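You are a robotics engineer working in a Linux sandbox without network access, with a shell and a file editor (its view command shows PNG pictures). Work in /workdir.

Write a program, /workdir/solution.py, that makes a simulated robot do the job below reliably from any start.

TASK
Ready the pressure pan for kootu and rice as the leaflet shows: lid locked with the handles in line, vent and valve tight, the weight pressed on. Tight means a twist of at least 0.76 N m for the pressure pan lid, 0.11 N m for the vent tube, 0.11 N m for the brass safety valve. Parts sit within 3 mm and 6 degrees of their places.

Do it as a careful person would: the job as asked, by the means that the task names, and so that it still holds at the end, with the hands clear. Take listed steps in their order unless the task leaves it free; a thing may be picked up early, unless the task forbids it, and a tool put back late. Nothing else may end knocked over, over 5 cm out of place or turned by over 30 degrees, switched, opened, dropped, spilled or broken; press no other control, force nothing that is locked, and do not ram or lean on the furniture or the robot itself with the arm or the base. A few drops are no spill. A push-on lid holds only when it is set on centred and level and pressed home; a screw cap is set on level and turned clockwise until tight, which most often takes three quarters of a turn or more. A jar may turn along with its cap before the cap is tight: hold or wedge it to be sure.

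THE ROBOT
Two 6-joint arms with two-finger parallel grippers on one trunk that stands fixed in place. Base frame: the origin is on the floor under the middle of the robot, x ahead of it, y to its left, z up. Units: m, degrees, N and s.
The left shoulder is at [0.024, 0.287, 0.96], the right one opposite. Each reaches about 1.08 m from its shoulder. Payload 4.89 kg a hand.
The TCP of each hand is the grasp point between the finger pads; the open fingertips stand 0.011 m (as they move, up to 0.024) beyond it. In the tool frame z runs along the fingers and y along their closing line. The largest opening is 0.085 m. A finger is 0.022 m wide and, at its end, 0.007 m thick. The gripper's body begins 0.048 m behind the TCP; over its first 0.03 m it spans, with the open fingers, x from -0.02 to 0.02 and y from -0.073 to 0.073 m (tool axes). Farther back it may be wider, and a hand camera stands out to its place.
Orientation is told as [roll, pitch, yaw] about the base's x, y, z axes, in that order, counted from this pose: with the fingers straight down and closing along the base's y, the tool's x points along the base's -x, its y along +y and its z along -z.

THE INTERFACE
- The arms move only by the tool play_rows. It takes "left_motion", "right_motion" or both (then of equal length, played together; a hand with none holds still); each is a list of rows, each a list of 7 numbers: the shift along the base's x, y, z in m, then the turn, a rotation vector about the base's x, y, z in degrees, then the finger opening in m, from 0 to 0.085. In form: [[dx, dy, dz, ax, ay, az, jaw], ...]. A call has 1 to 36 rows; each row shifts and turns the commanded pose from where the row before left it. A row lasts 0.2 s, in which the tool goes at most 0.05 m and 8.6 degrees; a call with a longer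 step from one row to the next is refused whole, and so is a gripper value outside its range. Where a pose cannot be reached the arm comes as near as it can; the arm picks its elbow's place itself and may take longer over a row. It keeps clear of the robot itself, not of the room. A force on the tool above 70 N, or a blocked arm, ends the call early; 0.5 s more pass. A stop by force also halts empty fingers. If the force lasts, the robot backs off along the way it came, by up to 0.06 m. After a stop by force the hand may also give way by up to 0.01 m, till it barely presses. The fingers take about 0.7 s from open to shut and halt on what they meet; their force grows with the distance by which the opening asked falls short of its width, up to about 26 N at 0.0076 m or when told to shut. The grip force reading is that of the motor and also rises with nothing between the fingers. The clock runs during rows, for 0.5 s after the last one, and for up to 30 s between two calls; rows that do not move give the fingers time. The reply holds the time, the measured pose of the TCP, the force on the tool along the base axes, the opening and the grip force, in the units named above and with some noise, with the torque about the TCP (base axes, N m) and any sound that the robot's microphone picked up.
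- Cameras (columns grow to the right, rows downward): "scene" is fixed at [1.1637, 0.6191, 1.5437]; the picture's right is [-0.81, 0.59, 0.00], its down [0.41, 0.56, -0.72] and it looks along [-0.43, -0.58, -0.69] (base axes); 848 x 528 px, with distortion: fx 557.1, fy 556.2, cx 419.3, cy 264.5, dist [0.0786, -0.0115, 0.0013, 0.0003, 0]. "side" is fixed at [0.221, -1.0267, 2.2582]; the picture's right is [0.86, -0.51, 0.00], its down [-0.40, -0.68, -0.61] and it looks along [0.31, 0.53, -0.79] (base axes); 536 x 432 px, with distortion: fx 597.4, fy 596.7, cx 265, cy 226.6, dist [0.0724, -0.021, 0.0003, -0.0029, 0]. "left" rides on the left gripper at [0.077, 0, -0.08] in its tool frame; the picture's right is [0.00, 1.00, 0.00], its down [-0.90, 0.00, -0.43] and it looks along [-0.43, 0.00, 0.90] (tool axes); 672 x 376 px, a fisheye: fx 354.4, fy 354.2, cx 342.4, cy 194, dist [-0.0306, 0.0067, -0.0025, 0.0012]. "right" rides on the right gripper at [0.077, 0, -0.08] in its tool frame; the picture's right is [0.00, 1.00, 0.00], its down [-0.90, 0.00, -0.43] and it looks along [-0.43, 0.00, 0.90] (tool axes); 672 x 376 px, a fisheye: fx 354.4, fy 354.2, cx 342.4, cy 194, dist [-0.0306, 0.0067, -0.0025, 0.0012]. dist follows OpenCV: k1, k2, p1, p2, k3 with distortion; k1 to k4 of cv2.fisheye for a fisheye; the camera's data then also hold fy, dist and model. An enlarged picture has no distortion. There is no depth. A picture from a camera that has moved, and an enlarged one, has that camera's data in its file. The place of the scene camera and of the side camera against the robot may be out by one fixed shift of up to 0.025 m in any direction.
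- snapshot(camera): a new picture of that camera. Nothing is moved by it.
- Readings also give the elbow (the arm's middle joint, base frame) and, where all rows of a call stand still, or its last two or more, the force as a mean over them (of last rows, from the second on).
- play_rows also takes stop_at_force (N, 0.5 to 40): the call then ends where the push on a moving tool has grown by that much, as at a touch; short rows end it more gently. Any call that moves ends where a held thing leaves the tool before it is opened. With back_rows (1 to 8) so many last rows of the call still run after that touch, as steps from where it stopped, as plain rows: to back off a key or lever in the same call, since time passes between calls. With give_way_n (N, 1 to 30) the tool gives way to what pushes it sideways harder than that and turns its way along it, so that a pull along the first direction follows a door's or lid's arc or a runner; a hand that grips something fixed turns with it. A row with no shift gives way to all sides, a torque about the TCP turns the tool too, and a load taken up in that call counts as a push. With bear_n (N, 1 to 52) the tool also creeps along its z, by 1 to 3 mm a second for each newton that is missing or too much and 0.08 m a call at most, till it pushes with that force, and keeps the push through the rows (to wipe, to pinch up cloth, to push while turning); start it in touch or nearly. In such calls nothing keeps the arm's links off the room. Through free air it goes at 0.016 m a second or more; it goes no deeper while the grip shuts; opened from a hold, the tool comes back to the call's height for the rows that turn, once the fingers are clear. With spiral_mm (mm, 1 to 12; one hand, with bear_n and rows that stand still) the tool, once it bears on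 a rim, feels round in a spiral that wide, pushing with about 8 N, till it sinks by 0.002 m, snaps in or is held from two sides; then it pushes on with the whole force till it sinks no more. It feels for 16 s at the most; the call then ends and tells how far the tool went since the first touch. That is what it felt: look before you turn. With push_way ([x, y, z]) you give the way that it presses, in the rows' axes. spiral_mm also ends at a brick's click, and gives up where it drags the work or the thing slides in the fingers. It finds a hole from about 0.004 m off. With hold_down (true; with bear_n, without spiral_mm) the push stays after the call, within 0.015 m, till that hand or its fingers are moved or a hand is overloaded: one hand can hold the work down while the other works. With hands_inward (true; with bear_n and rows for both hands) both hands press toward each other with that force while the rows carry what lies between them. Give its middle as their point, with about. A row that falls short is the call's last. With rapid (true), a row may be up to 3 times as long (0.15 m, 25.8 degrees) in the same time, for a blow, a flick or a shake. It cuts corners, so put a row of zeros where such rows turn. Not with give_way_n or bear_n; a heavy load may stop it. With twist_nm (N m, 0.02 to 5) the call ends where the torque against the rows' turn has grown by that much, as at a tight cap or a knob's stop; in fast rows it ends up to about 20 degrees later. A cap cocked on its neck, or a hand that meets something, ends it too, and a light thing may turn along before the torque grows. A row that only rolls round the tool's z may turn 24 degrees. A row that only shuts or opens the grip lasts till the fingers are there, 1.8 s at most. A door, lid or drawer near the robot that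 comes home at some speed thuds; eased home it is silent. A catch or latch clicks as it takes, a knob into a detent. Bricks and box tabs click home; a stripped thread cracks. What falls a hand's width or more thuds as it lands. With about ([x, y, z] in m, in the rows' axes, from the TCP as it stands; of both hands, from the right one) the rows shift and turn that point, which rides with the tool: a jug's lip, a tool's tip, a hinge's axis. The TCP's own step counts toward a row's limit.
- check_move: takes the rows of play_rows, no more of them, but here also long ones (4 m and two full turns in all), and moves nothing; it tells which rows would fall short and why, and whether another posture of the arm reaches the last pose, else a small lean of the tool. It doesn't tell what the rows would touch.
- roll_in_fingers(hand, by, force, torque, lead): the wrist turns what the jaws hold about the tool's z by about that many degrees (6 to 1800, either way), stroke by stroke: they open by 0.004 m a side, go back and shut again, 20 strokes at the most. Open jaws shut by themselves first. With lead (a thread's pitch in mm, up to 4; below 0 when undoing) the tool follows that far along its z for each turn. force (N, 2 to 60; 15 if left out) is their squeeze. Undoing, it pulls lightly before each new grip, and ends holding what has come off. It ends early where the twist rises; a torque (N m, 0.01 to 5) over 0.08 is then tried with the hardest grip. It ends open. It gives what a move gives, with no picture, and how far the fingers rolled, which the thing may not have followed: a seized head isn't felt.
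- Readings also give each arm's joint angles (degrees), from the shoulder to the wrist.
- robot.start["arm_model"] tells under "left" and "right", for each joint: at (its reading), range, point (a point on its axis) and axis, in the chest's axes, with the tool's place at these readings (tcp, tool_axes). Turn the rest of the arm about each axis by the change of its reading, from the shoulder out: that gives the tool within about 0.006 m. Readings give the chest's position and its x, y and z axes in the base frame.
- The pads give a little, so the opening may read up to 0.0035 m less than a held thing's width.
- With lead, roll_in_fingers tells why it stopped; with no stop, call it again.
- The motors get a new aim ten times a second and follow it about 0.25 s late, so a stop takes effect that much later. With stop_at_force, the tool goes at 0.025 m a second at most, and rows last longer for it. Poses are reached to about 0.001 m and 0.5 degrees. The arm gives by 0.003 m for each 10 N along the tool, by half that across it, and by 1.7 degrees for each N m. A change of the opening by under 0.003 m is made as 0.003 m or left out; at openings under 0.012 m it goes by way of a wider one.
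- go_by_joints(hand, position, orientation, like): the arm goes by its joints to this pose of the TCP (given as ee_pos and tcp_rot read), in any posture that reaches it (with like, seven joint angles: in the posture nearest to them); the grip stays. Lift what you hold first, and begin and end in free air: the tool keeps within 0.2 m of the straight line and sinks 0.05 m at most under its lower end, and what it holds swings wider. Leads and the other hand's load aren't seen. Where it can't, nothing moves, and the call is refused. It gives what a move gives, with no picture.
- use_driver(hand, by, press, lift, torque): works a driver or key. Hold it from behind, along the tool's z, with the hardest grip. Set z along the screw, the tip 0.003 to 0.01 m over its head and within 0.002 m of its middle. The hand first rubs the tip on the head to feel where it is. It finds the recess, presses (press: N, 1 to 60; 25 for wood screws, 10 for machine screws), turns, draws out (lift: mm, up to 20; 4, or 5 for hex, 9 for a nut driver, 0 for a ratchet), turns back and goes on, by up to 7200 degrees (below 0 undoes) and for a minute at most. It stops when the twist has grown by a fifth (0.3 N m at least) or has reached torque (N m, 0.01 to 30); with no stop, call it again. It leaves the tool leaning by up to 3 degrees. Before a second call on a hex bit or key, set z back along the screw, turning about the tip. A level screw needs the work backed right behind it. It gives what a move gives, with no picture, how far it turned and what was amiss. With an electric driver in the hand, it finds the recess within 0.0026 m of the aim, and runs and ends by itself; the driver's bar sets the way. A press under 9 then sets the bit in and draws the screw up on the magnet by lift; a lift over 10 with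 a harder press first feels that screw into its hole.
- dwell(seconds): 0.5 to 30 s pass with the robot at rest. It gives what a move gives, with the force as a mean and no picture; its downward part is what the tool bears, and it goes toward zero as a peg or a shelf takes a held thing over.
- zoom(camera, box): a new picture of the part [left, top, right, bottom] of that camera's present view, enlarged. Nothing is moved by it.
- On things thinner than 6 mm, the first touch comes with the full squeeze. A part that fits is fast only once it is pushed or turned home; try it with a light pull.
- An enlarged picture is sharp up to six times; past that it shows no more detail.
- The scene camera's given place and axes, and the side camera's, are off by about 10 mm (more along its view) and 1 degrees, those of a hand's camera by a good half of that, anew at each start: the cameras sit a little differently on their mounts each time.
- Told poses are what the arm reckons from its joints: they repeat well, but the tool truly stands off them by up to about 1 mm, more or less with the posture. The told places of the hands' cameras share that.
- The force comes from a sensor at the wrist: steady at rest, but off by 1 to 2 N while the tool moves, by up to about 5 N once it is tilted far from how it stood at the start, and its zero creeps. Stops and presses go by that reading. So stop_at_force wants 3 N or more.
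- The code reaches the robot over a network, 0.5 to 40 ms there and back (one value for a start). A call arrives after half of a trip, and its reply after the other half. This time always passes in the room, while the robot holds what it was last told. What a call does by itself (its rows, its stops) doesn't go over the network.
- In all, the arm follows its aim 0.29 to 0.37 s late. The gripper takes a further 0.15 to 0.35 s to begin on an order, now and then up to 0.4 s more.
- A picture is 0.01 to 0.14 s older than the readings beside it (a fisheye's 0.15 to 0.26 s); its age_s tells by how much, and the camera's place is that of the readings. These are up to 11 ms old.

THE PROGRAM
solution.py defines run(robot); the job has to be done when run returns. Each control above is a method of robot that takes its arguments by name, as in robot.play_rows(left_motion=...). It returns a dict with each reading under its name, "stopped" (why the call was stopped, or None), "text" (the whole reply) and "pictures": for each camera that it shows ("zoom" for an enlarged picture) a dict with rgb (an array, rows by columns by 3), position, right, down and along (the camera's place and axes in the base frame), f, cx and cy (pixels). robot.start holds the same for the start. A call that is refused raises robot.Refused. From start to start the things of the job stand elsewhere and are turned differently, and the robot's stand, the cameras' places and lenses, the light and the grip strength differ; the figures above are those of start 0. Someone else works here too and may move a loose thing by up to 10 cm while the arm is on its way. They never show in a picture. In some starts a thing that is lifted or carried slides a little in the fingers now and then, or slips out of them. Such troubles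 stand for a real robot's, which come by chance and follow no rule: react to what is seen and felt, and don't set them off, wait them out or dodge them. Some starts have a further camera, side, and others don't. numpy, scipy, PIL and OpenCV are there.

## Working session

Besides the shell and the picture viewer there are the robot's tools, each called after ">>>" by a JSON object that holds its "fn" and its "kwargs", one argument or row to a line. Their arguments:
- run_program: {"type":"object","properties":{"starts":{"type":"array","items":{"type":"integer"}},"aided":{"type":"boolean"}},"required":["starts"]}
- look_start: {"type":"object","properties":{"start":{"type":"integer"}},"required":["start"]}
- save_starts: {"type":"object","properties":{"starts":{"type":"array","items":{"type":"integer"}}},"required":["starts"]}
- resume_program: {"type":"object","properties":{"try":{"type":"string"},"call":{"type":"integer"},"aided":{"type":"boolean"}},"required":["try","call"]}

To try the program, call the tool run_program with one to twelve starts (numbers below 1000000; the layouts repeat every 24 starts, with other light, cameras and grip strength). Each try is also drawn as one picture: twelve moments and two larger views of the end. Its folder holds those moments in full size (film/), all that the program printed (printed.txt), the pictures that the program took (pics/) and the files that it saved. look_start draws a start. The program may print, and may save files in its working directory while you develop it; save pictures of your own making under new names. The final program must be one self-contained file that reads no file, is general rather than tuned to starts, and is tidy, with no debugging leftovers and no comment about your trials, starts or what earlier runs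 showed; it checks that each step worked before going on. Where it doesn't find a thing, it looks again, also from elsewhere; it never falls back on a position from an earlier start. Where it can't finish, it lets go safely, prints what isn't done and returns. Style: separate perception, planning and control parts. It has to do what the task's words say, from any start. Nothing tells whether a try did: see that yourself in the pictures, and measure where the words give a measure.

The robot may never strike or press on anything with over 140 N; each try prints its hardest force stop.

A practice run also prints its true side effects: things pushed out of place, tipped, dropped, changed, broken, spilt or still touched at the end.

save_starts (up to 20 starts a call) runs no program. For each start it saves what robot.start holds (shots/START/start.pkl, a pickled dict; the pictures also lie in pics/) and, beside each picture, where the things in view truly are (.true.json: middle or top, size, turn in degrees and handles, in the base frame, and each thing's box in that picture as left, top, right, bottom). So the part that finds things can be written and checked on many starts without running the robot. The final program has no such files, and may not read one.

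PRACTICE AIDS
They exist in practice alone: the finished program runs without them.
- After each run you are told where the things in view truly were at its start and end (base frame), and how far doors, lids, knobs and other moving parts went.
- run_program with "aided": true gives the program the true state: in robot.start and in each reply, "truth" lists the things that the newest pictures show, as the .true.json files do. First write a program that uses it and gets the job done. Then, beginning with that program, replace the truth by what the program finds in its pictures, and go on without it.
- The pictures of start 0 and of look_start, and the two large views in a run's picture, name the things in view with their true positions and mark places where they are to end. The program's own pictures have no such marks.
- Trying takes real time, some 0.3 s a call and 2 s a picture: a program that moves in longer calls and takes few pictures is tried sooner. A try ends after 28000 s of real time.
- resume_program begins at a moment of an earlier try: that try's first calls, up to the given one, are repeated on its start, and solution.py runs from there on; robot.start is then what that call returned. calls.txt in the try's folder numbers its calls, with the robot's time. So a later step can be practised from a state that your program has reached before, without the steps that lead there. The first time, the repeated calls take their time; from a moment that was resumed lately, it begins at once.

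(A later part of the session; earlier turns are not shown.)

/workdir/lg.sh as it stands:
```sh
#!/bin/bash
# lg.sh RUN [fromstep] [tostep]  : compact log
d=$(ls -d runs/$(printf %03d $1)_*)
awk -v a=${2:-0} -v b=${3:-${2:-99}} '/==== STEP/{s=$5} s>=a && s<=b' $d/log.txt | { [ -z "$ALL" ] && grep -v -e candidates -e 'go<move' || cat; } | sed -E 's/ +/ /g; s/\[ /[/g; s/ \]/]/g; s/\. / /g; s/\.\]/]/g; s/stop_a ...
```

>>> {"fn": "run_program", "kwargs": {
  "starts": [4,23,12],
  "aided": true
}}

```text
start 4: the program ran to its end; ended at 766 s after 297 calls; force stops 0; side effects: none; picture: runs/015_start4/film.png
truly, at the start (base frame, m): pressure pan middle [0.808, -0.113, 0.796], turned 180.0 degrees; lifting trivet middle [0.726, -0.324, 0.794], turned -91.0 degrees; rice pan middle [0.713, -0.522, 0.766], turned -91.0 degrees; cabbage pan middle [0.899, -0.344, 0.766], turned -91.0 degrees; flat pan cover middle [0.886, -0.524, 0.755], turned -91.0 degrees; red washer middle [0.69, 0.351, 0.754], turned -90.0 degrees; black washer middle [0.69, 0.211, 0.754], turned -90.0 degrees; pressure pan lid middle [0.85, 0.211, 0.769], turned -90.0 degrees; vent tube middle [0.69, 0.281, 0.765], turned -90.0 degrees; brass safety valve middle [0.69, 0.141, 0.752], turned -90.0 degrees; small whistle weight middle [0.689, 0.071, 0.767], turned -90.0 degrees; teal tray middle [0.8, 0.21, 0.748], turned -90.0 degrees
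truly, at the end (base frame, m): pressure pan middle [0.806, -0.11, 0.796], turned 179.0 degrees; lifting trivet middle [0.872, -0.111, 0.795], turned 179.0 degrees; rice pan middle [0.873, -0.108, 0.774], turned -91.0 degrees; cabbage pan middle [0.873, -0.11, 0.814], turned -91.0 degrees; flat pan cover middle [0.873, -0.111, 0.843], turned -91.0 degrees; red washer middle [0.873, -0.11, 0.884], turned -43.0 degrees; black washer middle [0.923, -0.112, 0.883], turned -35.0 degrees; pressure pan lid middle [0.808, -0.107, 0.87], turned 177.0 degrees; vent tube middle [0.873, -0.11, 0.906], turned -38.0 degrees; brass safety valve middle [0.923, -0.112, 0.892], turned -117.0 degrees; small whistle weight middle [0.873, -0.11, 0.928], turned 25.0 degrees
15@297: The pressure pan is ready. | calls 297 pics 74 1833s

start 23: the program ran to its end; ended at 171 s after 75 calls; force stops 0; side effects: none; picture: runs/015_start23/film.png
truly, at the start (base frame, m): pressure pan middle [0.862, 0.05, 0.796], turned -180.0 degrees; lifting trivet middle [0.774, -0.172, 0.794], turned -89.0 degrees; rice pan middle [0.766, -0.37, 0.766], turned -89.0 degrees; cabbage pan middle [0.947, -0.188, 0.766], turned -89.0 degrees; flat pan cover middle [0.939, -0.368, 0.755], turned -89.0 degrees; red washer middle [0.734, 0.497, 0.754], turned -88.0 degrees; black washer middle [0.738, 0.357, 0.754], turned -88.0 degrees; pressure pan lid middle [0.898, 0.362, 0.769], turned -88.0 degrees; vent tube middle [0.736, 0.427, 0.765], turned -88.0 degrees; brass safety valve middle [0.74, 0.287, 0.752], turned -88.0 degrees; small whistle weight middle [0.742, 0.217, 0.767], turned -88.0 degrees; teal tray middle [0.848, 0.36, 0.748], turned -88.0 degrees
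truly, at the end (base frame, m): pressure pan middle [0.75, 0.053, 0.796], turned 179.0 degrees; lifting trivet middle [0.817, 0.052, 0.795], turned -1.0 degrees; rice pan middle [0.817, 0.053, 0.774], turned -91.0 degrees; cabbage pan middle [0.949, -0.194, 0.766], turned -90.0 degrees; flat pan cover middle [0.939, -0.368, 0.755], turned -89.0 degrees; red washer middle [0.734, 0.497, 0.754], turned -88.0 degrees; black washer middle [0.738, 0.357, 0.754], turned -88.0 degrees; pressure pan lid middle [0.898, 0.362, 0.769], turned -88.0 degrees; vent tube middle [0.736, 0.427, 0.765], turned -88.0 degrees; brass safety valve middle [0.74, 0.287, 0.752], turned -88.0 degrees; small whistle weight middle [0.742, 0.217, 0.767], turned -88.0 degrees; teal tray middle [0.853, -0.269, 0.746], turned -89.0 degrees; leaflet middle [1.169, 0.046, 0.873], turned -85.0 degrees
4@73: Trouble: the cabbage pan slipped out of the fingers.
4@75: Stopped, since the cabbage pan slipped out of the fingers. Not done: the cabbage pan on the rice pan; the cove | calls 75 pics 22 191s

start 12: the program ran to its end; ended at 68 s after 23 calls; force stops 0; side effects: none; picture: runs/015_start12/film.png
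truly, at the start (base frame, m): pressure pan middle [0.806, 0.11, 0.796], turned 179.0 degrees; lifting trivet middle [0.707, -0.133, 0.794], turned -90.0 degrees; rice pan middle [0.698, -0.331, 0.766], turned -90.0 degrees; cabbage pan middle [0.88, -0.15, 0.766], turned -90.0 degrees; flat pan cover middle [0.871, -0.33, 0.755], turned -90.0 degrees; red washer middle [0.688, 0.564, 0.754], turned -91.0 degrees; black washer middle [0.686, 0.424, 0.754], turned -91.0 degrees; pressure pan lid middle [0.846, 0.422, 0.769], turned -91.0 degrees; vent tube middle [0.687, 0.494, 0.765], turned -91.0 degrees; brass safety valve middle [0.685, 0.354, 0.752], turned -91.0 degrees; small whistle weight middle [0.684, 0.284, 0.767], turned -91.0 degrees
truly, at the end (base frame, m): pressure pan middle [0.806, 0.11, 0.796], turned 179.0 degrees; lifting trivet middle [0.707, -0.133, 0.794], turned -90.0 degrees; rice pan middle [0.698, -0.331, 0.766], turned -90.0 degrees; cabbage pan middle [0.88, -0.15, 0.766], turned -90.0 degrees; flat pan cover middle [0.871, -0.33, 0.755], turned -90.0 degrees; red washer middle [0.688, 0.564, 0.754], turned -91.0 degrees; black washer middle [0.686, 0.424, 0.754], turned -91.0 degrees; pressure pan lid middle [0.846, 0.422, 0.769], turned -91.0 degrees; vent tube middle [0.687, 0.494, 0.765], turned -91.0 degrees; brass safety valve middle [0.685, 0.354, 0.752], turned -91.0 degrees; small whistle weight middle [0.684, 0.284, 0.767], turned -91.0 degrees; teal tray middle [0.786, -0.231, 0.746], turned -90.0 degrees; leaflet middle [1.122, 0.081, 0.873], turned -80.0 degrees
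0@21: Trouble: the trivet was not found.
0@23: Stopped, since the trivet was not found. Not done: the right hand's camera checked; the pan drawn within reach | calls 23 pics 10 82s
```

```bash
cd /workdir; ls runs | tail -3; ./lg.sh 15 3 | tail -10 | cut -c1-220; ./lg.sh 15 4 8 | grep held_; TQ=1 ./lg.sh 15 9 | cut -c1-260;  ./lg.sh 15 10 99 | cut -c1-260
```

```text
015_start12
015_start23
015_start4
[56 134s] #28 held_pose RICE 019_right [734.7 -84.3 862.5] y-1.0 t0.7 e0.78 c0.93 dg [-0.8 -0.6 -5.1] err [-1.3 0.7 -1.5] 0.0 0.9s
[56 134s] #29 locate PAN 019_right [735.4 -83.1 741.2] y179.1 t0.2 e0.87 c0.47 dg [-0.5 -0.5 -0.1] err [-0.2 1 1.2] 0.1 0.2s
[57 137s] R go<put_rice [734.4 -134 950.2] [-11.4 -0.9 -1.1] w4.0 F [0.2 0.3 -3.1] => RICE[736 -79 879] y-92 t14
[58 142s] R lower_to<put_rice {sf: 5} [734.3 -135.3 844.4] [-11.4 -0.9 -1.1] w4.0 F [0.5 1.2 -3.8] => RICE[736 -81 773] y-92 t14
[59 144s] R lower_to<put_rice {sf: 3} [734.6 -134.7 836.9] [-11.4 -0.9 -1.1] w4.0 F [0.5 -0.2 -2.8] => RICE[737 -80 766] y-92 t14
[60 146s] R put_rice<attempt [734.6 -134.7 836.9] [-11.4 -0.9 -1.1] w4.0 F [0.5 -0.2 -2.8] 
[61 147s] R open<leave [734.4 -134.2 837.2] [-11.3 -0.9 -1.1] w12.8 F [0.4 -0.3 -0.6] => RICE[736 -81 752] y-91 t0
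[62 149s] R go<put_rice [734 -134.4 899.8] [-11.4 -0.9 -1.1] w12.8 F [0 0.2 0.3] 
[64 152s] #30 locate PAN 020_zoom [735.9 -83 741.6] y178.9 t0.2 e0.89 c0.49 dg [0.5 0.1 0.4] err [0.3 1.2 1.6] -0.1 0.5s
[64 152s] #31 locate RICE 020_zoom [736.3 -81.1 752.5] y-0.9 t0.4 e0.74 c0.88 dg [1 2.7 0.3] err [0.3 -0.1 0.5] 0.0 0.1s
[73 170s] #34 held_pose CABBAGE 023_right [735.2 -80.1 863.2] y-1.1 t1.0 e0.75 c0.67 dg [-0.1 0.3 -5.4] err [0.2 1.9 -2.8] 0.0 0.9s
[89 203s] #40 held_pose COVER 027_right [735.1 -85.4 867.7] y-1.1 t1.8 e0.72 c0.91 dg [-0.9 -0.3 -0.6] err [0.1 -0.4 -0.8] 0.0 1.0s
[129 293s] #67 held_pose LID 041_left [735.3 -84.2 868.7] y-151.8 t1.8 e0.63 c0.71 dg [-0.2 -0.3 1.1] err [-0.1 -1.5 0.7] -0.8 1.0s
[136 306s] ==== STEP 9 the lid locked
[138 310s] #68 locate LID 042_zoom [736.4 -83.7 843.7] y-161.0 t0.6 e0.66 c0.91 dg [0.6 -0.4 -1.7] err [-0.6 0.3 -1.3] -0.0 1.1s
[140 316s] L lower_to<lock_lid {sf: 4.0} [648 -114 882.7] [-0.1 0 18.9] w62.0 F [0.6 0.2 -0.1] T [-0.03, 0.07, 0.05] 
[141 317s] L lock_lid<attempt [648 -113.9 882.9] [-0.1 0 18.9] w62.0 F [0.4 0.3 0.1] T [-0.07, 0.02, 0.05] 
[142 319s] L shut<lock_lid [647.8 -114.2 882.9] [0 0.1 18.8] w50.0 F [0.5 -0.1 0.2] T [-0.02, 0.09, -0.05] => LID[736 -84 845] y-161 t0
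[143 322s] L swivel<lock_lid [642.8 -86.1 882.6] [0 0.1 0.6] w50.0 F [0.3 -6.1 -0.1] T [0.08, -0.12, 0.18] => LID[736.5 -83.9 845] y-179 t0
[144 324s] L swivel<lock_lid [642.8 -84.5 882.4] [0 0.1 -0.2] w50.0 F [0.7 -5.7 -0.2] T [0.33, 0.04, 0.24] => LID[736.5 -82.9 845] y-179 t0
[145 325s] L swivel<lock_lid [642.7 -83.7 882.4] [0 0 -0.6] w50.0 F [0.6 -6.3 -0.4] T [0.2, -0.08, 0.11] => LID[736.5 -84 845] y-180 t0
[146 327s] L swivel<lock_lid [642.8 -82.8 882.4] [0 0 -1.3] w50.0 F [0.2 -6 0] T [0.16, -0.09, 0.23] => LID[736.5 -83 845] y180 t0
[147 328s] L swivel<lock_lid [642.7 -81.5 882.4] [0 -0.1 -1.9] w50.0 F [0.9 -7.2 -0.2] T [0.34, -0.05, 0.09] => LID[736.5 -83.1 845] y179 t0
[148 330s] L swivel<lock_lid [642.7 -80.5 882.4] [0 -0.1 -2.6] w50.0 F [0.4 -6.8 -0.3] T [0.2, -0.08, 0.1] => RICE[736 -81 752] y-92 t0 LID[736.5 -84.3 845] y178 t0
[149 331s] L swivel<lock_lid [642.7 -80.3 882.4] [0 -0.1 -2.7] w50.0 F [-1.1 -5.2 -0.1] T [0.1, -0.09, 0.24] => LID[736.5 -83.3 845] y178 t0
[150 332s] L swivel<lock_lid [642.8 -79.2 882.2] [0 -0.1 -3.4] w50.0 F [-0.1 -5.2 -0.1] T [0.2, -0.03, 0.27] => LID[736.4 -84.4 845] y177 t0
[151 334s] L swivel<lock_lid [643 -78.2 882.4] [-0.1 -0.2 -4] w50.0 F [0.4 -5.7 -0.3] T [0.19, -0.08, 0.3] => LID[736.4 -83.4 845] y177 t0
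[152 335s] L swivel<lock_lid [643.1 -78 882.3] [-0.2 -0.2 -4.3] w50.0 F [0.9 -8.5 -0.3] T [0.14, 0.06, 0.44] 
[153 337s] L swivel<lock_lid [643.1 -77.9 882.3] [-0.2 -0.2 -4.5] w50.0 F [0.8 -8.9 -0.3] T [0.18, 0.09, 0.52] 
[154 339s] L open<lock_lid [643.1 -78 882.3] [-0.2 -0.2 -4.5] w64.3 F [0.5 -1.4 -0.4] T [0.17, 0.07, 0.03] 
[155 340s] L go<lock_lid [643.3 -74.5 917.9] [-0.2 -0.2 -5.5] w64.3 F [0.4 0.2 -0.3] T [0.01, 0.1, 0.02] 
[156 342s] L go<lock_lid [642.6 -77.9 917.6] [0.1 0 -4.5] w64.3 F [0 0 -0.6] T [0.03, 0.0, 0.03] => PAN[735.6 -83.2 740] y179 t0
[158 345s] #69 locate LID 043_zoom [735.8 -83.3 844] y176.4 t0.8 e0.63 c0.91 dg [-1 1.7 -0.8] err [-0.6 0 -1] -0.6 1.3s
[158 345s] ==== STEP 10 the red washer on its stud
[160 349s] #70 locate VENT_STUD 044_zoom [736 -83.3 883] y176.4 t0.8 e0.70 c1.00 dg [0.4 -0.5 0] 0.3s
[162 351s] #71 refine VENT_STUD 045_zoom [735.9 -83.4 883] y176.4 t0.7 e0.80 c1.00 dg [-0.1 -0.1 -0] 0.1s
[164 356s] #72 locate RED_WASHER 046_zoom [690.4 350.9 752.5] y-0.0 t0.0 e0.71 c0.95 dg [-0 0.2 -0.3] err [0.4 -0.1 -0.5] -0.0 0.4s
[166 358s] #73 refine RED_WASHER 047_zoom [690.4 350.9 752.6] y0.0 t0.0 e0.75 c0.95 dg [0 -0 0.1] err [0.4 -0.1 -0.4] -0.0 0.2s
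[167 360s] L lower_to<pick {sf: 4.0} [690.6 350.6 772.6] [-0.1 -0.5 -0.1] w36.4 F [0.3 -0.8 0.2] 
[168 362s] L shut<pick [690.6 350.7 772.6] [-0.1 -0.5 -0.1] w22.0 F [0.3 -0.9 0.3] 
[169 364s] L go<pick [690.2 350.8 797.4] [-0.1 -0.5 -0.1] w22.0 F [0.2 -0.3 -0.6] => RED_WASHER[690 351 778] y-90 t0
[171 369s] #74 held_pose RED_WASHER 048_zoom [737.9 -80.5 908.8] y54.9 t3.8 e0.84 c0.94 dg [1.6 2.7 -4.8] err [1.9 2.5 -5.2] -0.0 0.5s
[172 372s] L go<over_fitting [735.1 -85.6 922.4] [-0.1 0.2 54.8] w22.0 F [-0.3 -0.1 0.2] => RED_WASHER[735 -86 903] y-35 t1
[173 373s] L settle<over_fitting [734.4 -85.7 922.3] [-0.1 0.2 54.8] w22.0 F [0.5 -0.2 0.1] => RED_WASHER[734 -86 903] y-35 t1
[174 376s] L lower_to<put_washer {sf: 3} [734.1 -85.7 914.1] [-0.1 0.2 54.8] w22.0 F [-0.1 -0.4 0.4] {stopped: touch} => RED_WASHER[734 -86 895] y-35 t1
[175 377s] L open<leave [734.1 -85.7 914.1] [-0.1 0.2 54.8] w32.0 F [0.1 -0.3 0.1] => RED_WASHER[736 -83 883] y-42 t0
[176 379s] L go<put_washer [734.1 -85.8 943.6] [-0.1 0.2 54.8] w32.0 F [0.1 0.1 0.1] 
[178 381s] #75 locate RED_WASHER 049_zoom [736.5 -82.7 882.8] y55.0 t3.3 e0.76 c0.95 dg [0.5 0.7 -0.2] err [0.5 0.3 -0.2] 0.0 0.4s
[178 381s] ==== STEP 11 the vent tube tight
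[180 385s] #76 locate VENT 050_zoom [690.2 280.7 744.1] y-59.6 t0.0 e0.85 c0.83 dg [2.2 1.1 0.1] err [0.2 -0.3 0.1] -29.6 0.6s
[182 388s] #77 refine VENT 051_zoom [690.1 280.9 743.7] y-0.2 t0.1 e0.57 c0.79 dg [-0 0.2 -0.4] err [0.1 -0.1 -0.3] 29.8 0.2s
[183 391s] L lower_to<pick {sf: 4.0} [689.7 281.2 769.5] [0.1 -0.2 0.5] w34.4 F [-0.3 -0.2 0.7] 
[184 393s] L shut<pick [689.7 281.2 769.6] [0.1 -0.2 0.5] w18.8 F [-0.3 -0.2 0.9] 
[185 395s] L go<pick [689.7 280.8 794.5] [0.1 -0.2 0.5] w18.8 F [-0.5 -0.3 -0.5] => VENT[690 281 769] y-90 t0
[187 400s] #78 held_pose VENT 052_zoom [734.3 -82.3 913.8] y55.1 t0.8 e0.66 c0.03 dg [-0.8 -0.3 0.9] err [-0.7 -0.3 0.8] -29.9 1.0s
[188 403s] L go<over_fitting [736.7 -84.1 923.8] [0.3 -0.1 55.6] w18.8 F [0.4 -0.3 0.2] => VENT[737 -84 898] y-35 t0
[189 404s] L settle<over_fitting [737.2 -83.3 923.4] [0.3 -0.1 55.6] w18.8 F [0.2 -0.5 0.5] => TRIVET[735 -84 745] y179 t0 VENT[737 -83 897] y-35 t0
[190 406s] L settle<over_fitting [736.5 -83.6 923] [0.3 -0.1 55.6] w18.8 F [0.2 -0.8 -0.1] 
[191 408s] L lower_to<screw_on {sf: 4} [735.8 -83.9 915.1] [0.3 -0.1 55.6] w18.8 F [-0.6 -0.1 0.3] {stopped: touch} => VENT[736 -83 889] y-35 t0
[192 410s] L open<leave [736.8 -83.5 915.3] [0.3 -0.1 55.6] w28.4 F [-0.9 -0.1 0.2] 
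[193 412s] L settle<screw_on [735.8 -83.9 915.1] [0.3 -0.1 55.6] w28.4 F [0.4 -0.6 0.6] 
[194 414s] L settle<screw_on [736.4 -83.3 915.3] [0.3 -0.1 55.6] w28.4 F [0.3 0.1 0.3] => RED_WASHER[736 -83 883] y-43 t0
[195 415s] L settle<screw_on [735.5 -83.8 915.1] [0.3 -0.1 55.6] w28.4 F [-0.3 -0.7 0.5] 
[196 417s] L settle<screw_on [736.2 -83.2 915] [0.3 -0.1 55.6] w28.4 F [-0.1 -0.1 0.7] 
[197 492s] L screw_on<<lambda> {by: 1800, force: 30, torque: 0.2, lead: 1.25} [735.3 -83.5 912.2] [0.2 0.1 -81.8] w28.1 F [0.7 -0.2 -0.3] {stopped: the twist at the wrist rose to the torque asked for, fingers rolled: 1074.0, strokes: 8} => RICE[735 -81 752] y-
[198 493s] L go<screw_on [735.5 -83.6 964.2] [0.2 0.1 -81.8] w28.1 F [0 -0.7 0.2] 
[198 493s] ==== STEP 12 the black washer on its stud
[200 498s] #79 locate VALVE_STUD 053_zoom [785.5 -86 882.3] y176.4 t0.8 e0.66 c1.00 dg [-0 -0 0.1] 0.3s
[202 501s] RICE[735 -81 752] y-92 t0
[202 501s] #80 refine VALVE_STUD 054_zoom [785.4 -85.8 880.8] y176.4 t0.8 e0.69 c1.00 dg [-0.1 0.1 -1.5] 0.1s
[204 504s] #81 locate BLACK_WASHER 055_zoom [690.1 210.6 752.6] y-0.0 t0.0 e0.70 c0.95 dg [0.6 1.5 -0.4] err [0.1 -0.4 -0.4] -0.0 0.4s
[206 507s] #82 refine BLACK_WASHER 056_zoom [690.1 210.7 752] y0.0 t0.0 e0.74 c0.95 dg [0 0 -0.6] err [0.1 -0.3 -1] -0.0 0.2s
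[207 509s] L lower_to<pick {sf: 4.0} [689.8 210.6 770.6] [-0.1 0.1 0.2] w40.0 F [-0.2 -1.4 -0.1] 
[208 511s] L shut<pick [690 210.9 771.9] [-0.1 0.1 0.2] w26.0 F [-0 -1.2 -0.1] 
[209 512s] L go<pick [690.2 211 796.5] [-0.1 0.1 0.2] w26.0 F [0.1 -0.6 -1.4] => BLACK_WASHER[690 211 778] y-90 t0
[211 518s] #83 held_pose BLACK_WASHER 057_zoom [785 -86.4 910.8] y54.6 t0.3 e0.78 c0.32 dg [-0 0.3 0.2] err [0 0.6 -0.2] -0.0 0.6s
[212 520s] L go<over_fitting [785.8 -86.5 916.1] [-0.2 0 54.8] w26.0 F [0.6 -0.7 0.5] => BLACK_WASHER[786 -86 897] y-36 t0
[213 522s] L settle<over_fitting [785.8 -86.5 915.8] [-0.2 0 54.8] w26.0 F [0.3 -0.5 -0.3] => VENT[735 -84 885] y-39 t0
[214 524s] L settle<over_fitting [785.4 -85.4 915.7] [-0.2 0 54.8] w26.0 F [-0.2 -1.2 -0.6] => BLACK_WASHER[786 -85 897] y-36 t0
[215 525s] L settle<over_fitting [784.6 -87 915.9] [-0.2 0 54.8] w26.0 F [0 -0.7 0.3] => BLACK_WASHER[785 -87 897] y-36 t0
[216 527s] L settle<over_fitting [785.8 -86.5 916] [-0.2 0 54.8] w26.0 F [-0.4 -0.5 0.3] => BLACK_WASHER[786 -86 897] y-36 t0
[217 530s] L lower_to<put_washer {sf: 3} [785.8 -86.5 906.2] [-0.2 0 54.8] w26.0 F [0.1 -0.6 0.9] {stopped: touch} => BLACK_WASHER[786 -86 887] y-36 t0
[218 532s] L open<leave [785.8 -86.5 906.3] [-0.2 0 54.8] w35.6 F [-0.1 -0.4 0.3] => BLACK_WASHER[786 -86 882] y-36 t0
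[219 533s] L go<put_washer [785.7 -86.4 936.2] [-0.2 0 54.8] w35.6 F [-0.1 -0.4 -0.2] 
[221 535s] #84 locate BLACK_WASHER 058_zoom [785.9 -86.3 881.1] y55.0 t6.3 e0.82 c0.73 dg [0.4 -0.4 0.3] err [-0.1 -0.3 -0.9] 0.0 0.3s
[221 535s] ==== STEP 13 the safety valve tight
[223 539s] #85 locate VALVE 059_zoom [689.7 140.8 744.1] y60.0 t0.0 e0.78 c0.79 dg [0.4 2.2 0.1] err [-0.3 -0.2 0.1] 0.0 0.4s
[225 541s] #86 refine VALVE 060_zoom [689.6 140.8 744.5] y60.0 t0.0 e0.58 c0.81 dg [-0 -0 0.3] err [-0.4 -0.2 0.5] -0.0 0.2s
[226 543s] L lower_to<pick {sf: 4.0} [690.1 139.8 771.1] [-0.1 0.1 59.9] w40.4 F [-0.5 -0.5 0] 
[227 545s] L shut<pick [690 139.8 771] [-0.1 0.1 59.9] w24.8 F [-0.3 -0.6 0.1] => VALVE[690 140 744] y-90 t0
[228 547s] L go<pick [690.5 140.1 796.1] [-0.1 0.1 59.9] w24.8 F [-0.2 0.1 -0.6] => VALVE[691 141 769] y-90 t0
[230 552s] #87 held_pose VALVE 061_zoom [785.6 -84.5 910] y55.2 t4.2 e0.60 c0.87 dg [0.7 1.2 -1.2] err [0.6 1.5 0] 0.0 0.6s
[231 554s] L go<over_fitting [783.8 -87.4 923.5] [-0.1 -0.2 55.1] w24.8 F [0.3 -0.5 -0.1] => VALVE[784 -87 896] y-95 t0
[232 556s] L settle<over_fitting [784.7 -87.2 923.1] [-0.1 -0.2 55.1] w24.8 F [-0.1 -1.1 0] => VALVE[785 -87 896] y-95 t0
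[233 557s] L settle<over_fitting [783.6 -87.4 923.3] [-0.1 -0.2 55.1] w24.8 F [-0.2 -0.2 -0.1] => VALVE[784 -87 896] y-95 t0
[234 559s] L settle<over_fitting [784.9 -88 922.9] [-0.1 -0.2 55.1] w24.8 F [0.3 -0.6 0.5] => VALVE[785 -87 896] y-95 t0
[235 561s] L settle<over_fitting [784.1 -87.9 923.3] [-0.1 -0.2 55.1] w24.8 F [0 -1.2 -0.1] => VALVE[784 -87 896] y-95 t0
[236 563s] L lower_to<screw_on {sf: 4} [784.6 -87.5 919.2] [-0.2 -0.2 55.1] w24.8 F [0.5 -0.3 0.2] {stopped: touch} => VALVE[785 -87 892] y-96 t0
[237 570s] L screw_on<<lambda> {bear_n: 6, spiral_mm: 2} [784.8 -88.6 916] [0.2 -0.5 55.2] w24.8 F [-0.3 0.4 4.9] {stopped: stopped in row 5 (left hand): it sank and bears again, or is held from two sides; the commanded pose is now the measured one, the left t
[238 572s] L open<leave [784.8 -88.6 916.1] [0.2 -0.5 55.2] w34.0 F [0.5 -0.5 -0.4] => CABBAGE[736 -84 792] y-92 t2 VALVE[785 -87 889] y-96 t0
[239 573s] L settle<screw_on [785.7 -86.3 915.7] [0.2 -0.5 55.2] w34.0 F [0.3 -0.4 -0.6] 
[240 575s] L settle<screw_on [785.7 -86.3 915.9] [0.2 -0.5 55.2] w34.0 F [0.2 -0.8 -0.1] 
[241 577s] L settle<screw_on [785.3 -85.4 916.3] [0.2 -0.5 55.2] w34.0 F [-0.1 -1.1 0.3] => CABBAGE[735 -84 792] y-92 t2 VALVE[785 -88 889] y-96 t0
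[242 578s] L settle<screw_on [785.8 -86.3 916.4] [0.2 -0.5 55.2] w34.0 F [-0.7 0.1 -0.2] 
[243 654s] L screw_on<<lambda> {by: 1800, force: 30, torque: 0.2, lead: 1.25} [785.2 -87 911.8] [0.6 1 -101.8] w37.6 F [0 -0.6 -0.6] {stopped: the twist at the wrist rose to the torque asked for, fingers rolled: 1086.0, strokes: 8} => TRIVET[735 -84 745] y178 
[244 656s] L go<screw_on [785.4 -87.2 937.3] [0.6 1.1 -101.8] w33.5 F [-0.3 -0.5 0] => TRIVET[735 -85 745] y178 t0
[244 656s] ==== STEP 14 the weight pressed on
[246 662s] #88 locate VENT 062_zoom [735.1 -83.9 885] y51.1 t0.0 e0.64 c0.03 dg [-0.8 -0.5 -0] err [0.1 0.1 -0] -29.9 0.7s
[248 664s] #89 refine VENT 063_zoom [735.2 -84 884.9] y50.9 t0.1 e0.68 c0.21 dg [0 -0 -0] err [0.2 0 -0.1] 29.9 0.2s
[250 670s] #90 locate WEIGHT 064_zoom [689.3 70.1 744] y-60.0 t0.0 e0.18 c0.95 dg [0.1 1.5 -0] err [0.3 -0.9 -0] 0.0 0.4s
[254 678s] #93 locate WEIGHT 066_zoom [689.9 70.5 744] y-60.0 t0.0 e0.19 c0.95 dg [-0.1 3 -0] err [0.9 -0.5 -0] -0.0 0.5s
[260 692s] #98 locate WEIGHT 069_zoom [689.3 71 744] y-60.0 t0.1 e0.21 c0.95 dg [-1.1 2.6 -0] err [0.3 0 -0] 0.0 0.5s
[264 700s] #101 locate WEIGHT 071_zoom [689.2 70.5 744] y-60.0 t0.0 e0.19 c0.95 dg [-1 1.7 -0] err [0.2 -0.5 -0] 0.0 0.4s
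[266 702s] #102 locate WEIGHT 072_zoom [689.5 70.4 744] y-45.0 t0.0 e0.55 c0.93 dg [13.8 -14 -0] err [0.5 -0.6 -0] -0.0 0.5s
[268 705s] #103 refine WEIGHT 073_zoom [689.8 70.2 741.8] y-60.0 t0.1 e0.57 c0.94 dg [0.2 -0.2 -2.1] err [0.8 -0.8 -2.2] 0.0 0.2s
[269 708s] L lower_to<pick {sf: 4.0} [689.5 70.3 793.4] [0.2 -0.1 -59.9] w37.6 F [0.4 -0.6 0.3] 
[270 710s] L shut<pick [689.5 70.3 793.5] [0.2 -0.1 -59.9] w22.0 F [0.3 -0.2 0.6] 
[271 711s] L go<pick [689.2 70.2 818.1] [0.2 -0.1 -59.9] w22.0 F [0.1 -0.3 -1.3] => BLACK_WASHER[785 -87 882] y-36 t0 WEIGHT[689 71 769] y-90 t0
[273 717s] #104 held_pose WEIGHT 074_zoom [736.5 -83.3 943.9] y54.6 t1.7 e0.89 c0.35 dg [0.5 0.9 -1.4] err [0.5 1.7 -3.1] -0.0 0.7s
[274 720s] L go<over_fitting [734.8 -84.6 982.9] [0 -0.1 54.7] w22.0 F [0.1 -0.3 -1.2] => WEIGHT[735 -85 933] y24 t0
[275 721s] L settle<over_fitting [734.8 -84.7 983] [0 -0.1 54.7] w22.0 F [-0.2 0.1 -1.3] 
[276 723s] L settle<over_fitting [734.4 -85.4 982.6] [0 -0.1 54.7] w22.0 F [-0.1 -0.1 -0.4] => WEIGHT[734 -86 933] y24 t0
[277 725s] L settle<over_fitting [734.4 -85.4 982.5] [0 -0.1 54.7] w22.0 F [-0.4 -0.8 -0.6] => LID[735.4 -84.4 845] y177 t0
[278 726s] L settle<over_fitting [734.2 -84.6 982.8] [0 -0.1 54.7] w22.0 F [-0.8 0.1 -1.3] => WEIGHT[734 -85 933] y24 t0
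[279 730s] L lower_to<put_weight {sf: 4} [734.8 -84.5 956.2] [0 -0.1 54.7] w22.0 F [0.9 0.4 0.9] {stopped: touch} => PAN[734.6 -84.2 740] y179 t0 WEIGHT[735 -85 907] y24 t0
[280 732s] L open<leave [734.8 -84.5 956.2] [0 -0.1 54.7] w35.6 F [0.6 0.1 0.6] 
[281 733s] L go<put_weight [734.7 -84.4 977] [0 -0.1 54.7] w35.6 F [-0.1 -0.4 -0.5] 
[282 734s] L open<put_weight [734.7 -84.4 977.1] [0 -0.1 55.2] w0.0 F [-0 -0.3 -0.8] 
[283 736s] L lower_to<put_weight {sf: 4} [734.6 -84.4 976.6] [0 -0.1 55.2] w0.0 F [0.6 -0.8 0.1] {stopped: touch} 
[284 738s] L put_weight<attempt {bear_n: 10} [734.9 -84.5 975.4] [-0.3 -0.1 55.2] w0.0 F [0.3 -0.2 8.6] {heard: snap} => WEIGHT[735 -84 905] y24 t0
[285 739s] L put_weight<attempt {bear_n: 20} [734.9 -84.5 975.4] [-0.4 -0.1 55.2] w0.0 F [-0.6 0.5 18.3] 
[286 741s] L put_weight<attempt {bear_n: 30} [734.9 -84.5 975.3] [-0.6 -0.2 55.2] w0.0 F [-2.2 1.6 28.5] 
[287 743s] L put_weight<attempt {bear_n: 40} [734.8 -84.5 975.3] [-0.8 -0.2 55.2] w0.0 F [-3.5 2.5 38] 
[288 745s] L put_weight<attempt {bear_n: 50} [734.8 -84.5 975.2] [-1 -0.2 55.2] w0.0 F [-4.3 3.2 48] => WEIGHT[735 -85 905] y24 t0
[289 746s] L go<put_weight [734.6 -84.4 976.5] [-0.2 0 55.2] w0.0 F [-0.6 0.2 1] => WEIGHT[735 -84 905] y24 t0
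[290 748s] L go<put_weight [734.9 -85 1005.3] [-0.9 -0.2 55.2] w0.0 F [-0.3 -0.1 -0.4] 
[290 748s] ==== STEP 15 the pan back in its place
[292 756s] R go<slide_pan [642.5 -106.1 835.8] [0.3 -70.3 -1.2] w31.6 F [-7.2 4.4 0.2] => PAN[870.6 -110.2 740] y179 t0 TRIVET[870 -110 745] y179 t0 RICE[870 -107 752] y-92 t0 CABBAGE[870 -109 792] y-92 t2 COVER[870 -110 831.5] y-92 t2 RED_WASHER[871 -109 883]
[293 757s] R go<slide_pan [644.9 -107.7 836] [0.4 -70.3 -1.3] w31.6 F [-9 5.2 2.1] => PAN[872.6 -111.2 740] y179 t0 TRIVET[872 -111 745] y179 t0 RICE[873 -108 752] y-91 t0 CABBAGE[873 -110 792] y-91 t2 COVER[873 -111 831.5] y-91 t2 RED_WASHER[873 -110 883] y-4
[294 759s] R open<let_go_of_pan [644.9 -107.7 836] [0.4 -70.3 -1.3] w60.4 F [-1.5 2.5 -0.6] => VALVE[923 -112 884] y-117 t0
[295 761s] R go<let_go_of_pan [647.6 -108.9 925.1] [1.6 -70.2 -3.5] w60.4 F [-1.1 2.5 -1.2] 
[296 762s] R go<let_go_of_pan [644.9 -108.1 925.9] [0.3 -70.5 -1.2] w60.4 F [-1.1 2.9 -0.7] 
[297 766s] !!! The pressure pan is ready.awk: warning: command line argument `runs/015_start12' is a directory: skipped
awk: warning: command line argument `runs/015_start23' is a directory: skipped
awk: warning: command line argument `runs/015_start12' is a directory: skipped
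awk: warning: command line argument `runs/015_start23' is a directory: skipped
awk: warning: command line argument `runs/015_start12' is a directory: skipped
awk: warning: command line argument `runs/015_start23' is a directory: skipped
awk: warning: command line argument `runs/015_start12' is a directory: skipped
awk: warning: command line argument `runs/015_start23' is a directory: skipped
```

```bash
cd /workdir && ls && wc -l src/* && cat build.py && cat lg.sh && cat dev/hook.py && ls runs
```

```text
build.py
dev
last.sh
lg.sh
mont.py
pics
runs
shots
solution.py
src
start0
tmp
  127 src/1_geometry.py
  186 src/2_shapes.py
  335 src/3_perception.py
  161 src/4_planning.py
  121 src/5_control.py
  439 src/6_task.py
 1369 total
#!/usr/bin/env python3
"""build.py [final] [stop=N] [tries=N] [resume=RUN:STEP]"""
import sys,glob,pickle,base64
o=dict(a.split('=') if '=' in a else (a,1) for a in sys.argv[1:])
s=''.join(open(f).read().rstrip('\n')+'\n\n\n' for f in sorted(glob.glob('/workdir/src/*.py'))).rstrip('\n')+'\n'
if 'final' not in o:
    res=None
    if 'resume' in o:
        r,k=o['resume'].split(':'); d=glob.glob(f'/workdir/runs/{int(r):03d}_*')[0]
        c,st=pickle.load(open(d+'/dev.pkl','rb'))['states'][int(k)]; res=(int(k),base64.b64encode(pickle.dumps(st)).decode(),c); print('resume',d.split('/')[-1],'call',c)
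    s+=f"\nSPIED=[n for n in ('locate','refine','candidates','held_pose','pair') if n in globals()]; STOP={o.get('stop',99)}; TRIES={o.get('tries',0)}; RESUME={res!r}\n"+open('/workdir/dev/hook.py').read()
open('/workdir/solution.py','w').write(s); compile(s,'s','exec')
#!/bin/bash
# lg.sh RUN [fromstep] [tostep]  : compact log
d=$(ls -d runs/$(printf %03d $1)_*)
awk -v a=${2:-0} -v b=${3:-${2:-99}} '/==== STEP/{s=$5} s>=a && s<=b' $d/log.txt | { [ -z "$ALL" ] && grep -v -e candidates -e 'go<move' || cat; } | sed -E 's/ +/ /g; s/\[ /[/g; s/ \]/]/g; s/\. / /g; s/\.\]/]/g; s/stop_at_force/sf/; s/'"'"'//g' | { [ -z "$TQ" ] && sed -E 's/ T \[[^]]*\]//' || cat; }


# ---------------------------------------------------------------- DEV HOOK
import pickle, time, sys, base64, traceback
np.set_printoptions(precision=1, suppress=True, linewidth=220)
NAMES = {'pressure pan': PAN, 'lifting trivet': TRIVET, 'rice pan': RICE, 'cabbage pan': CABBAGE, 'flat pan cover': COVER,
         'pressure pan lid': LID, 'red washer': RED_WASHER, 'black washer': BLACK_WASHER, 'vent tube': VENT,
         'brass safety valve': VALVE, 'small whistle weight': WEIGHT}
SHAPES = {k: v for k, v in list(globals().items()) if isinstance(v, Shape)}
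KEY = {v: k for k, v in SHAPES.items()}
class D:
    calls = 0; pics = 0; truth = {}; fits = []; depth = 0; states = {}; lines = []; clock = 0; events = []
def log(*a):
    D.lines.append(f'[{D.calls} {D.clock:.0f}s] ' + ' '.join(str(x) for x in a))
def true_pose(shape):
    t = D.truth.get(shape)
    if not t: return None
    z = t['foot_top_z'][0] if t.get('tilt', 0) < 1 else t['centre'][2] - shape.height / 2
    return level_pose(vec(*t['centre'][:2], z) - turn_z(t['yaw']) @ vec({PAN: .0666, LID: .0645}.get(shape, 0), 0, 0), t['yaw'])
class Spy:
    def __init__(s, robot):
        s.robot = robot; s.start = robot.start; s.Refused = robot.Refused; s.note(robot.start)
    def note(s, r):
        D.clock = r.get('clock', D.clock); out = []
        for t in r.get('truth') or []:
            sh = NAMES.get(t['name'])
            if sh:
                o = D.truth.get(sh); D.truth[sh] = t
                if o and (o['centre'] != t['centre'] or o['yaw'] != t['yaw'] or o.get('tilt') != t.get('tilt')):
                    out.append(f"{KEY[sh]}{true_pose(sh).p * 1000} y{t['yaw']:.0f} t{t.get('tilt')}")
        return ' '.join(out)
    def __getattr__(s, name):
        def f(**k):
            r = getattr(s.robot, name)(**k); D.calls += 1; moved = s.note(r)
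            if name in ('zoom', 'snapshot'):
                D.pics += 1
                for key, p in r['pictures'].items(): p['file'] = '%03d_%s' % (D.pics, key)
                if moved: log('   ', moved)
                return r
            h = k.get('hand') or ('left' if 'left_motion' in k else 'right')
            if h + '_ee_pos' not in r: return r
            ex = {a[:40]: str(v)[:150] for a, v in r.items() if not a.startswith(('stopped in', 'left_', 'right_', 'chest', 'text', 'clock', 'truth', 'pictures', 'arm_model', 'left joints', 'right joints')) and v is not None}
            if 'as was asked' in ex.get('stopped', ''): ex['stopped'] = 'touch'
            fr = sys._getframe(); st = []
            while fr:
                st.append(fr.f_code.co_name); fr = fr.f_back
            st = [x for x in st if x not in ('f', 'call', 'play', 'rest', 'feel')][:2]
            opts = {a: v for a, v in k.items() if 'motion' not in a and a not in ('about', 'hand')}
            log(h[0].upper(), '<'.join(st), opts or '', np.array(r[h + '_ee_pos']) * 1000, np.array(r[h + '_tcp_rot']), 'w%.1f' % (r[h + '_grip_width'] * 1000),
                'F', np.array(r.get(h + '_mean force', r[h + '_force'])), 'T', r[h + '_wrist_torque'], ex or '', '=>' if moved else '', moved)
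            return r
        return f
def spy_fit(fn, kind):
    def g(views, shape, guess, *a, **k):
        D.depth += 1; t0 = time.time()
        try: fit = fn(views, shape, guess, *a, **k)
        finally: D.depth -= 1
        if D.depth == 0:
            vs = views if isinstance(views, list) else [views]
            for f in (fit[:2] if isinstance(fit, list) else [fit]):
                t = true_pose(shape)
                g0 = guess if isinstance(guess, Pose) else f.pose
                D.fits.append(dict(kind=kind, shape=KEY[shape], guess=(g0.p, g0.R), args=[x for x in a if not isinstance(x, Pose)], pose=(f.pose.p, f.pose.R), truth=t and (t.p, t.R), e=f.edges, c=f.colours,
                                   who=sys._getframe(1).f_code.co_name,
                                   views=[dict(pic={q: w for q, w in v.picture.items() if q != 'rgb'}, camera=(v.camera.p, v.camera.R), tool=(v.tool.p, v.tool.R), opening=v.opening,
                                               blocked=np.packbits(v.blocked)) for v in vs]))
                log(f'   #{len(D.fits) - 1} {kind} {KEY[shape]}', vs[-1].picture.get('file'), f.pose.p * 1000, 'y%.1f t%.1f e%.2f c%.2f' % (f.pose.yaw, f.pose.tilt, f.edges, f.colours),
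                    'dg', (f.pose.p - g0.p) * 1000, ('err %s %.1f' % ((f.pose.p - t.p) * 1000, wrap(f.pose.yaw - t.yaw, shape.period or 1e-9))) if t else '', '%.1fs' % (time.time() - t0))
        return fit
    return g
for _n in SPIED:
    globals()[_n] = spy_fit(globals()[_n], _n)
_cal = calibrate
def calibrate(*a):
    r = _cal(*a); log('   CAL', r[0].p * 1000, np.round(turn_vector(r[0].R), 2).tolist(), r[1].p * 1000, 'misfit %.2f' % (r[2] * 1000)); return r
def freeze(x):
    if isinstance(x, Shape): return ('S', KEY[x])
    if isinstance(x, Pose): return ('P', x.p, x.R)
    if isinstance(x, dict): return ('D', [(freeze(k), freeze(v)) for k, v in x.items()])
    if isinstance(x, set): return ('T', [freeze(v) for v in x])
    return ('V', x)
def thaw(x):
    return {'S': lambda: SHAPES[x[1]], 'P': lambda: Pose(x[1], x[2]), 'D': lambda: {thaw(k): thaw(v) for k, v in x[1]},
            'T': lambda: {thaw(v) for v in x[1]}, 'V': lambda: x[1]}[x[0]]()
_attempt, _steps, _run, _print = Job.attempt, Job.steps, run, print
def print(*a):
    log('!!!', *a); D.events.append(f'{D.step}@{D.calls}: ' + ' '.join(map(str, a))[:110])
class Enough(Exception): pass
def attempt(self, *a, **k):
    D.step += 1
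    D.states[D.step] = (D.calls, [{k: freeze(v) for k, v in vars(o).items() if k not in ('robot', 'left', 'right', 'lens', 'mount')} for o in (self, self.left, self.right)])
    if D.step >= STOP: raise Enough()
    log('==== STEP', D.step, _steps(self)[D.step][0]); return _attempt(self, *a, **({'tries': TRIES} if TRIES else {}))
def steps(self):
    D.step = -1
    if RESUME:
        for o, st in zip((self, self.left, self.right), pickle.loads(base64.b64decode(RESUME[1]))):
            vars(o).update({k: thaw(v) for k, v in st.items()})
        D.step = RESUME[0] - 1
        return _steps(self)[RESUME[0]:]
    return _steps(self)
Job.attempt, Job.steps = attempt, steps
def run(robot):
    t0 = time.time()
    if RESUME: D.calls = RESUME[2]
    try: _run(Spy(robot))
    except Enough: pass
    except Exception: log(traceback.format_exc()); D.events.append(traceback.format_exc()[-700:])
    open('log.txt', 'w').write('\n'.join(D.lines) + '\n'); pickle.dump(dict(fits=D.fits, states=D.states), open('dev.pkl', 'wb'))
    _print('\n'.join(D.events[-8:]), f'| calls {D.calls} pics {D.pics} {time.time() - t0:.0f}s')
003_start2
004_start5
005_start5
006_start5
007_start5
008_start5
009_start5
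010_start5
011_start4
012_start4
013_start4
014_start4
015_start12
015_start23
015_start4
```

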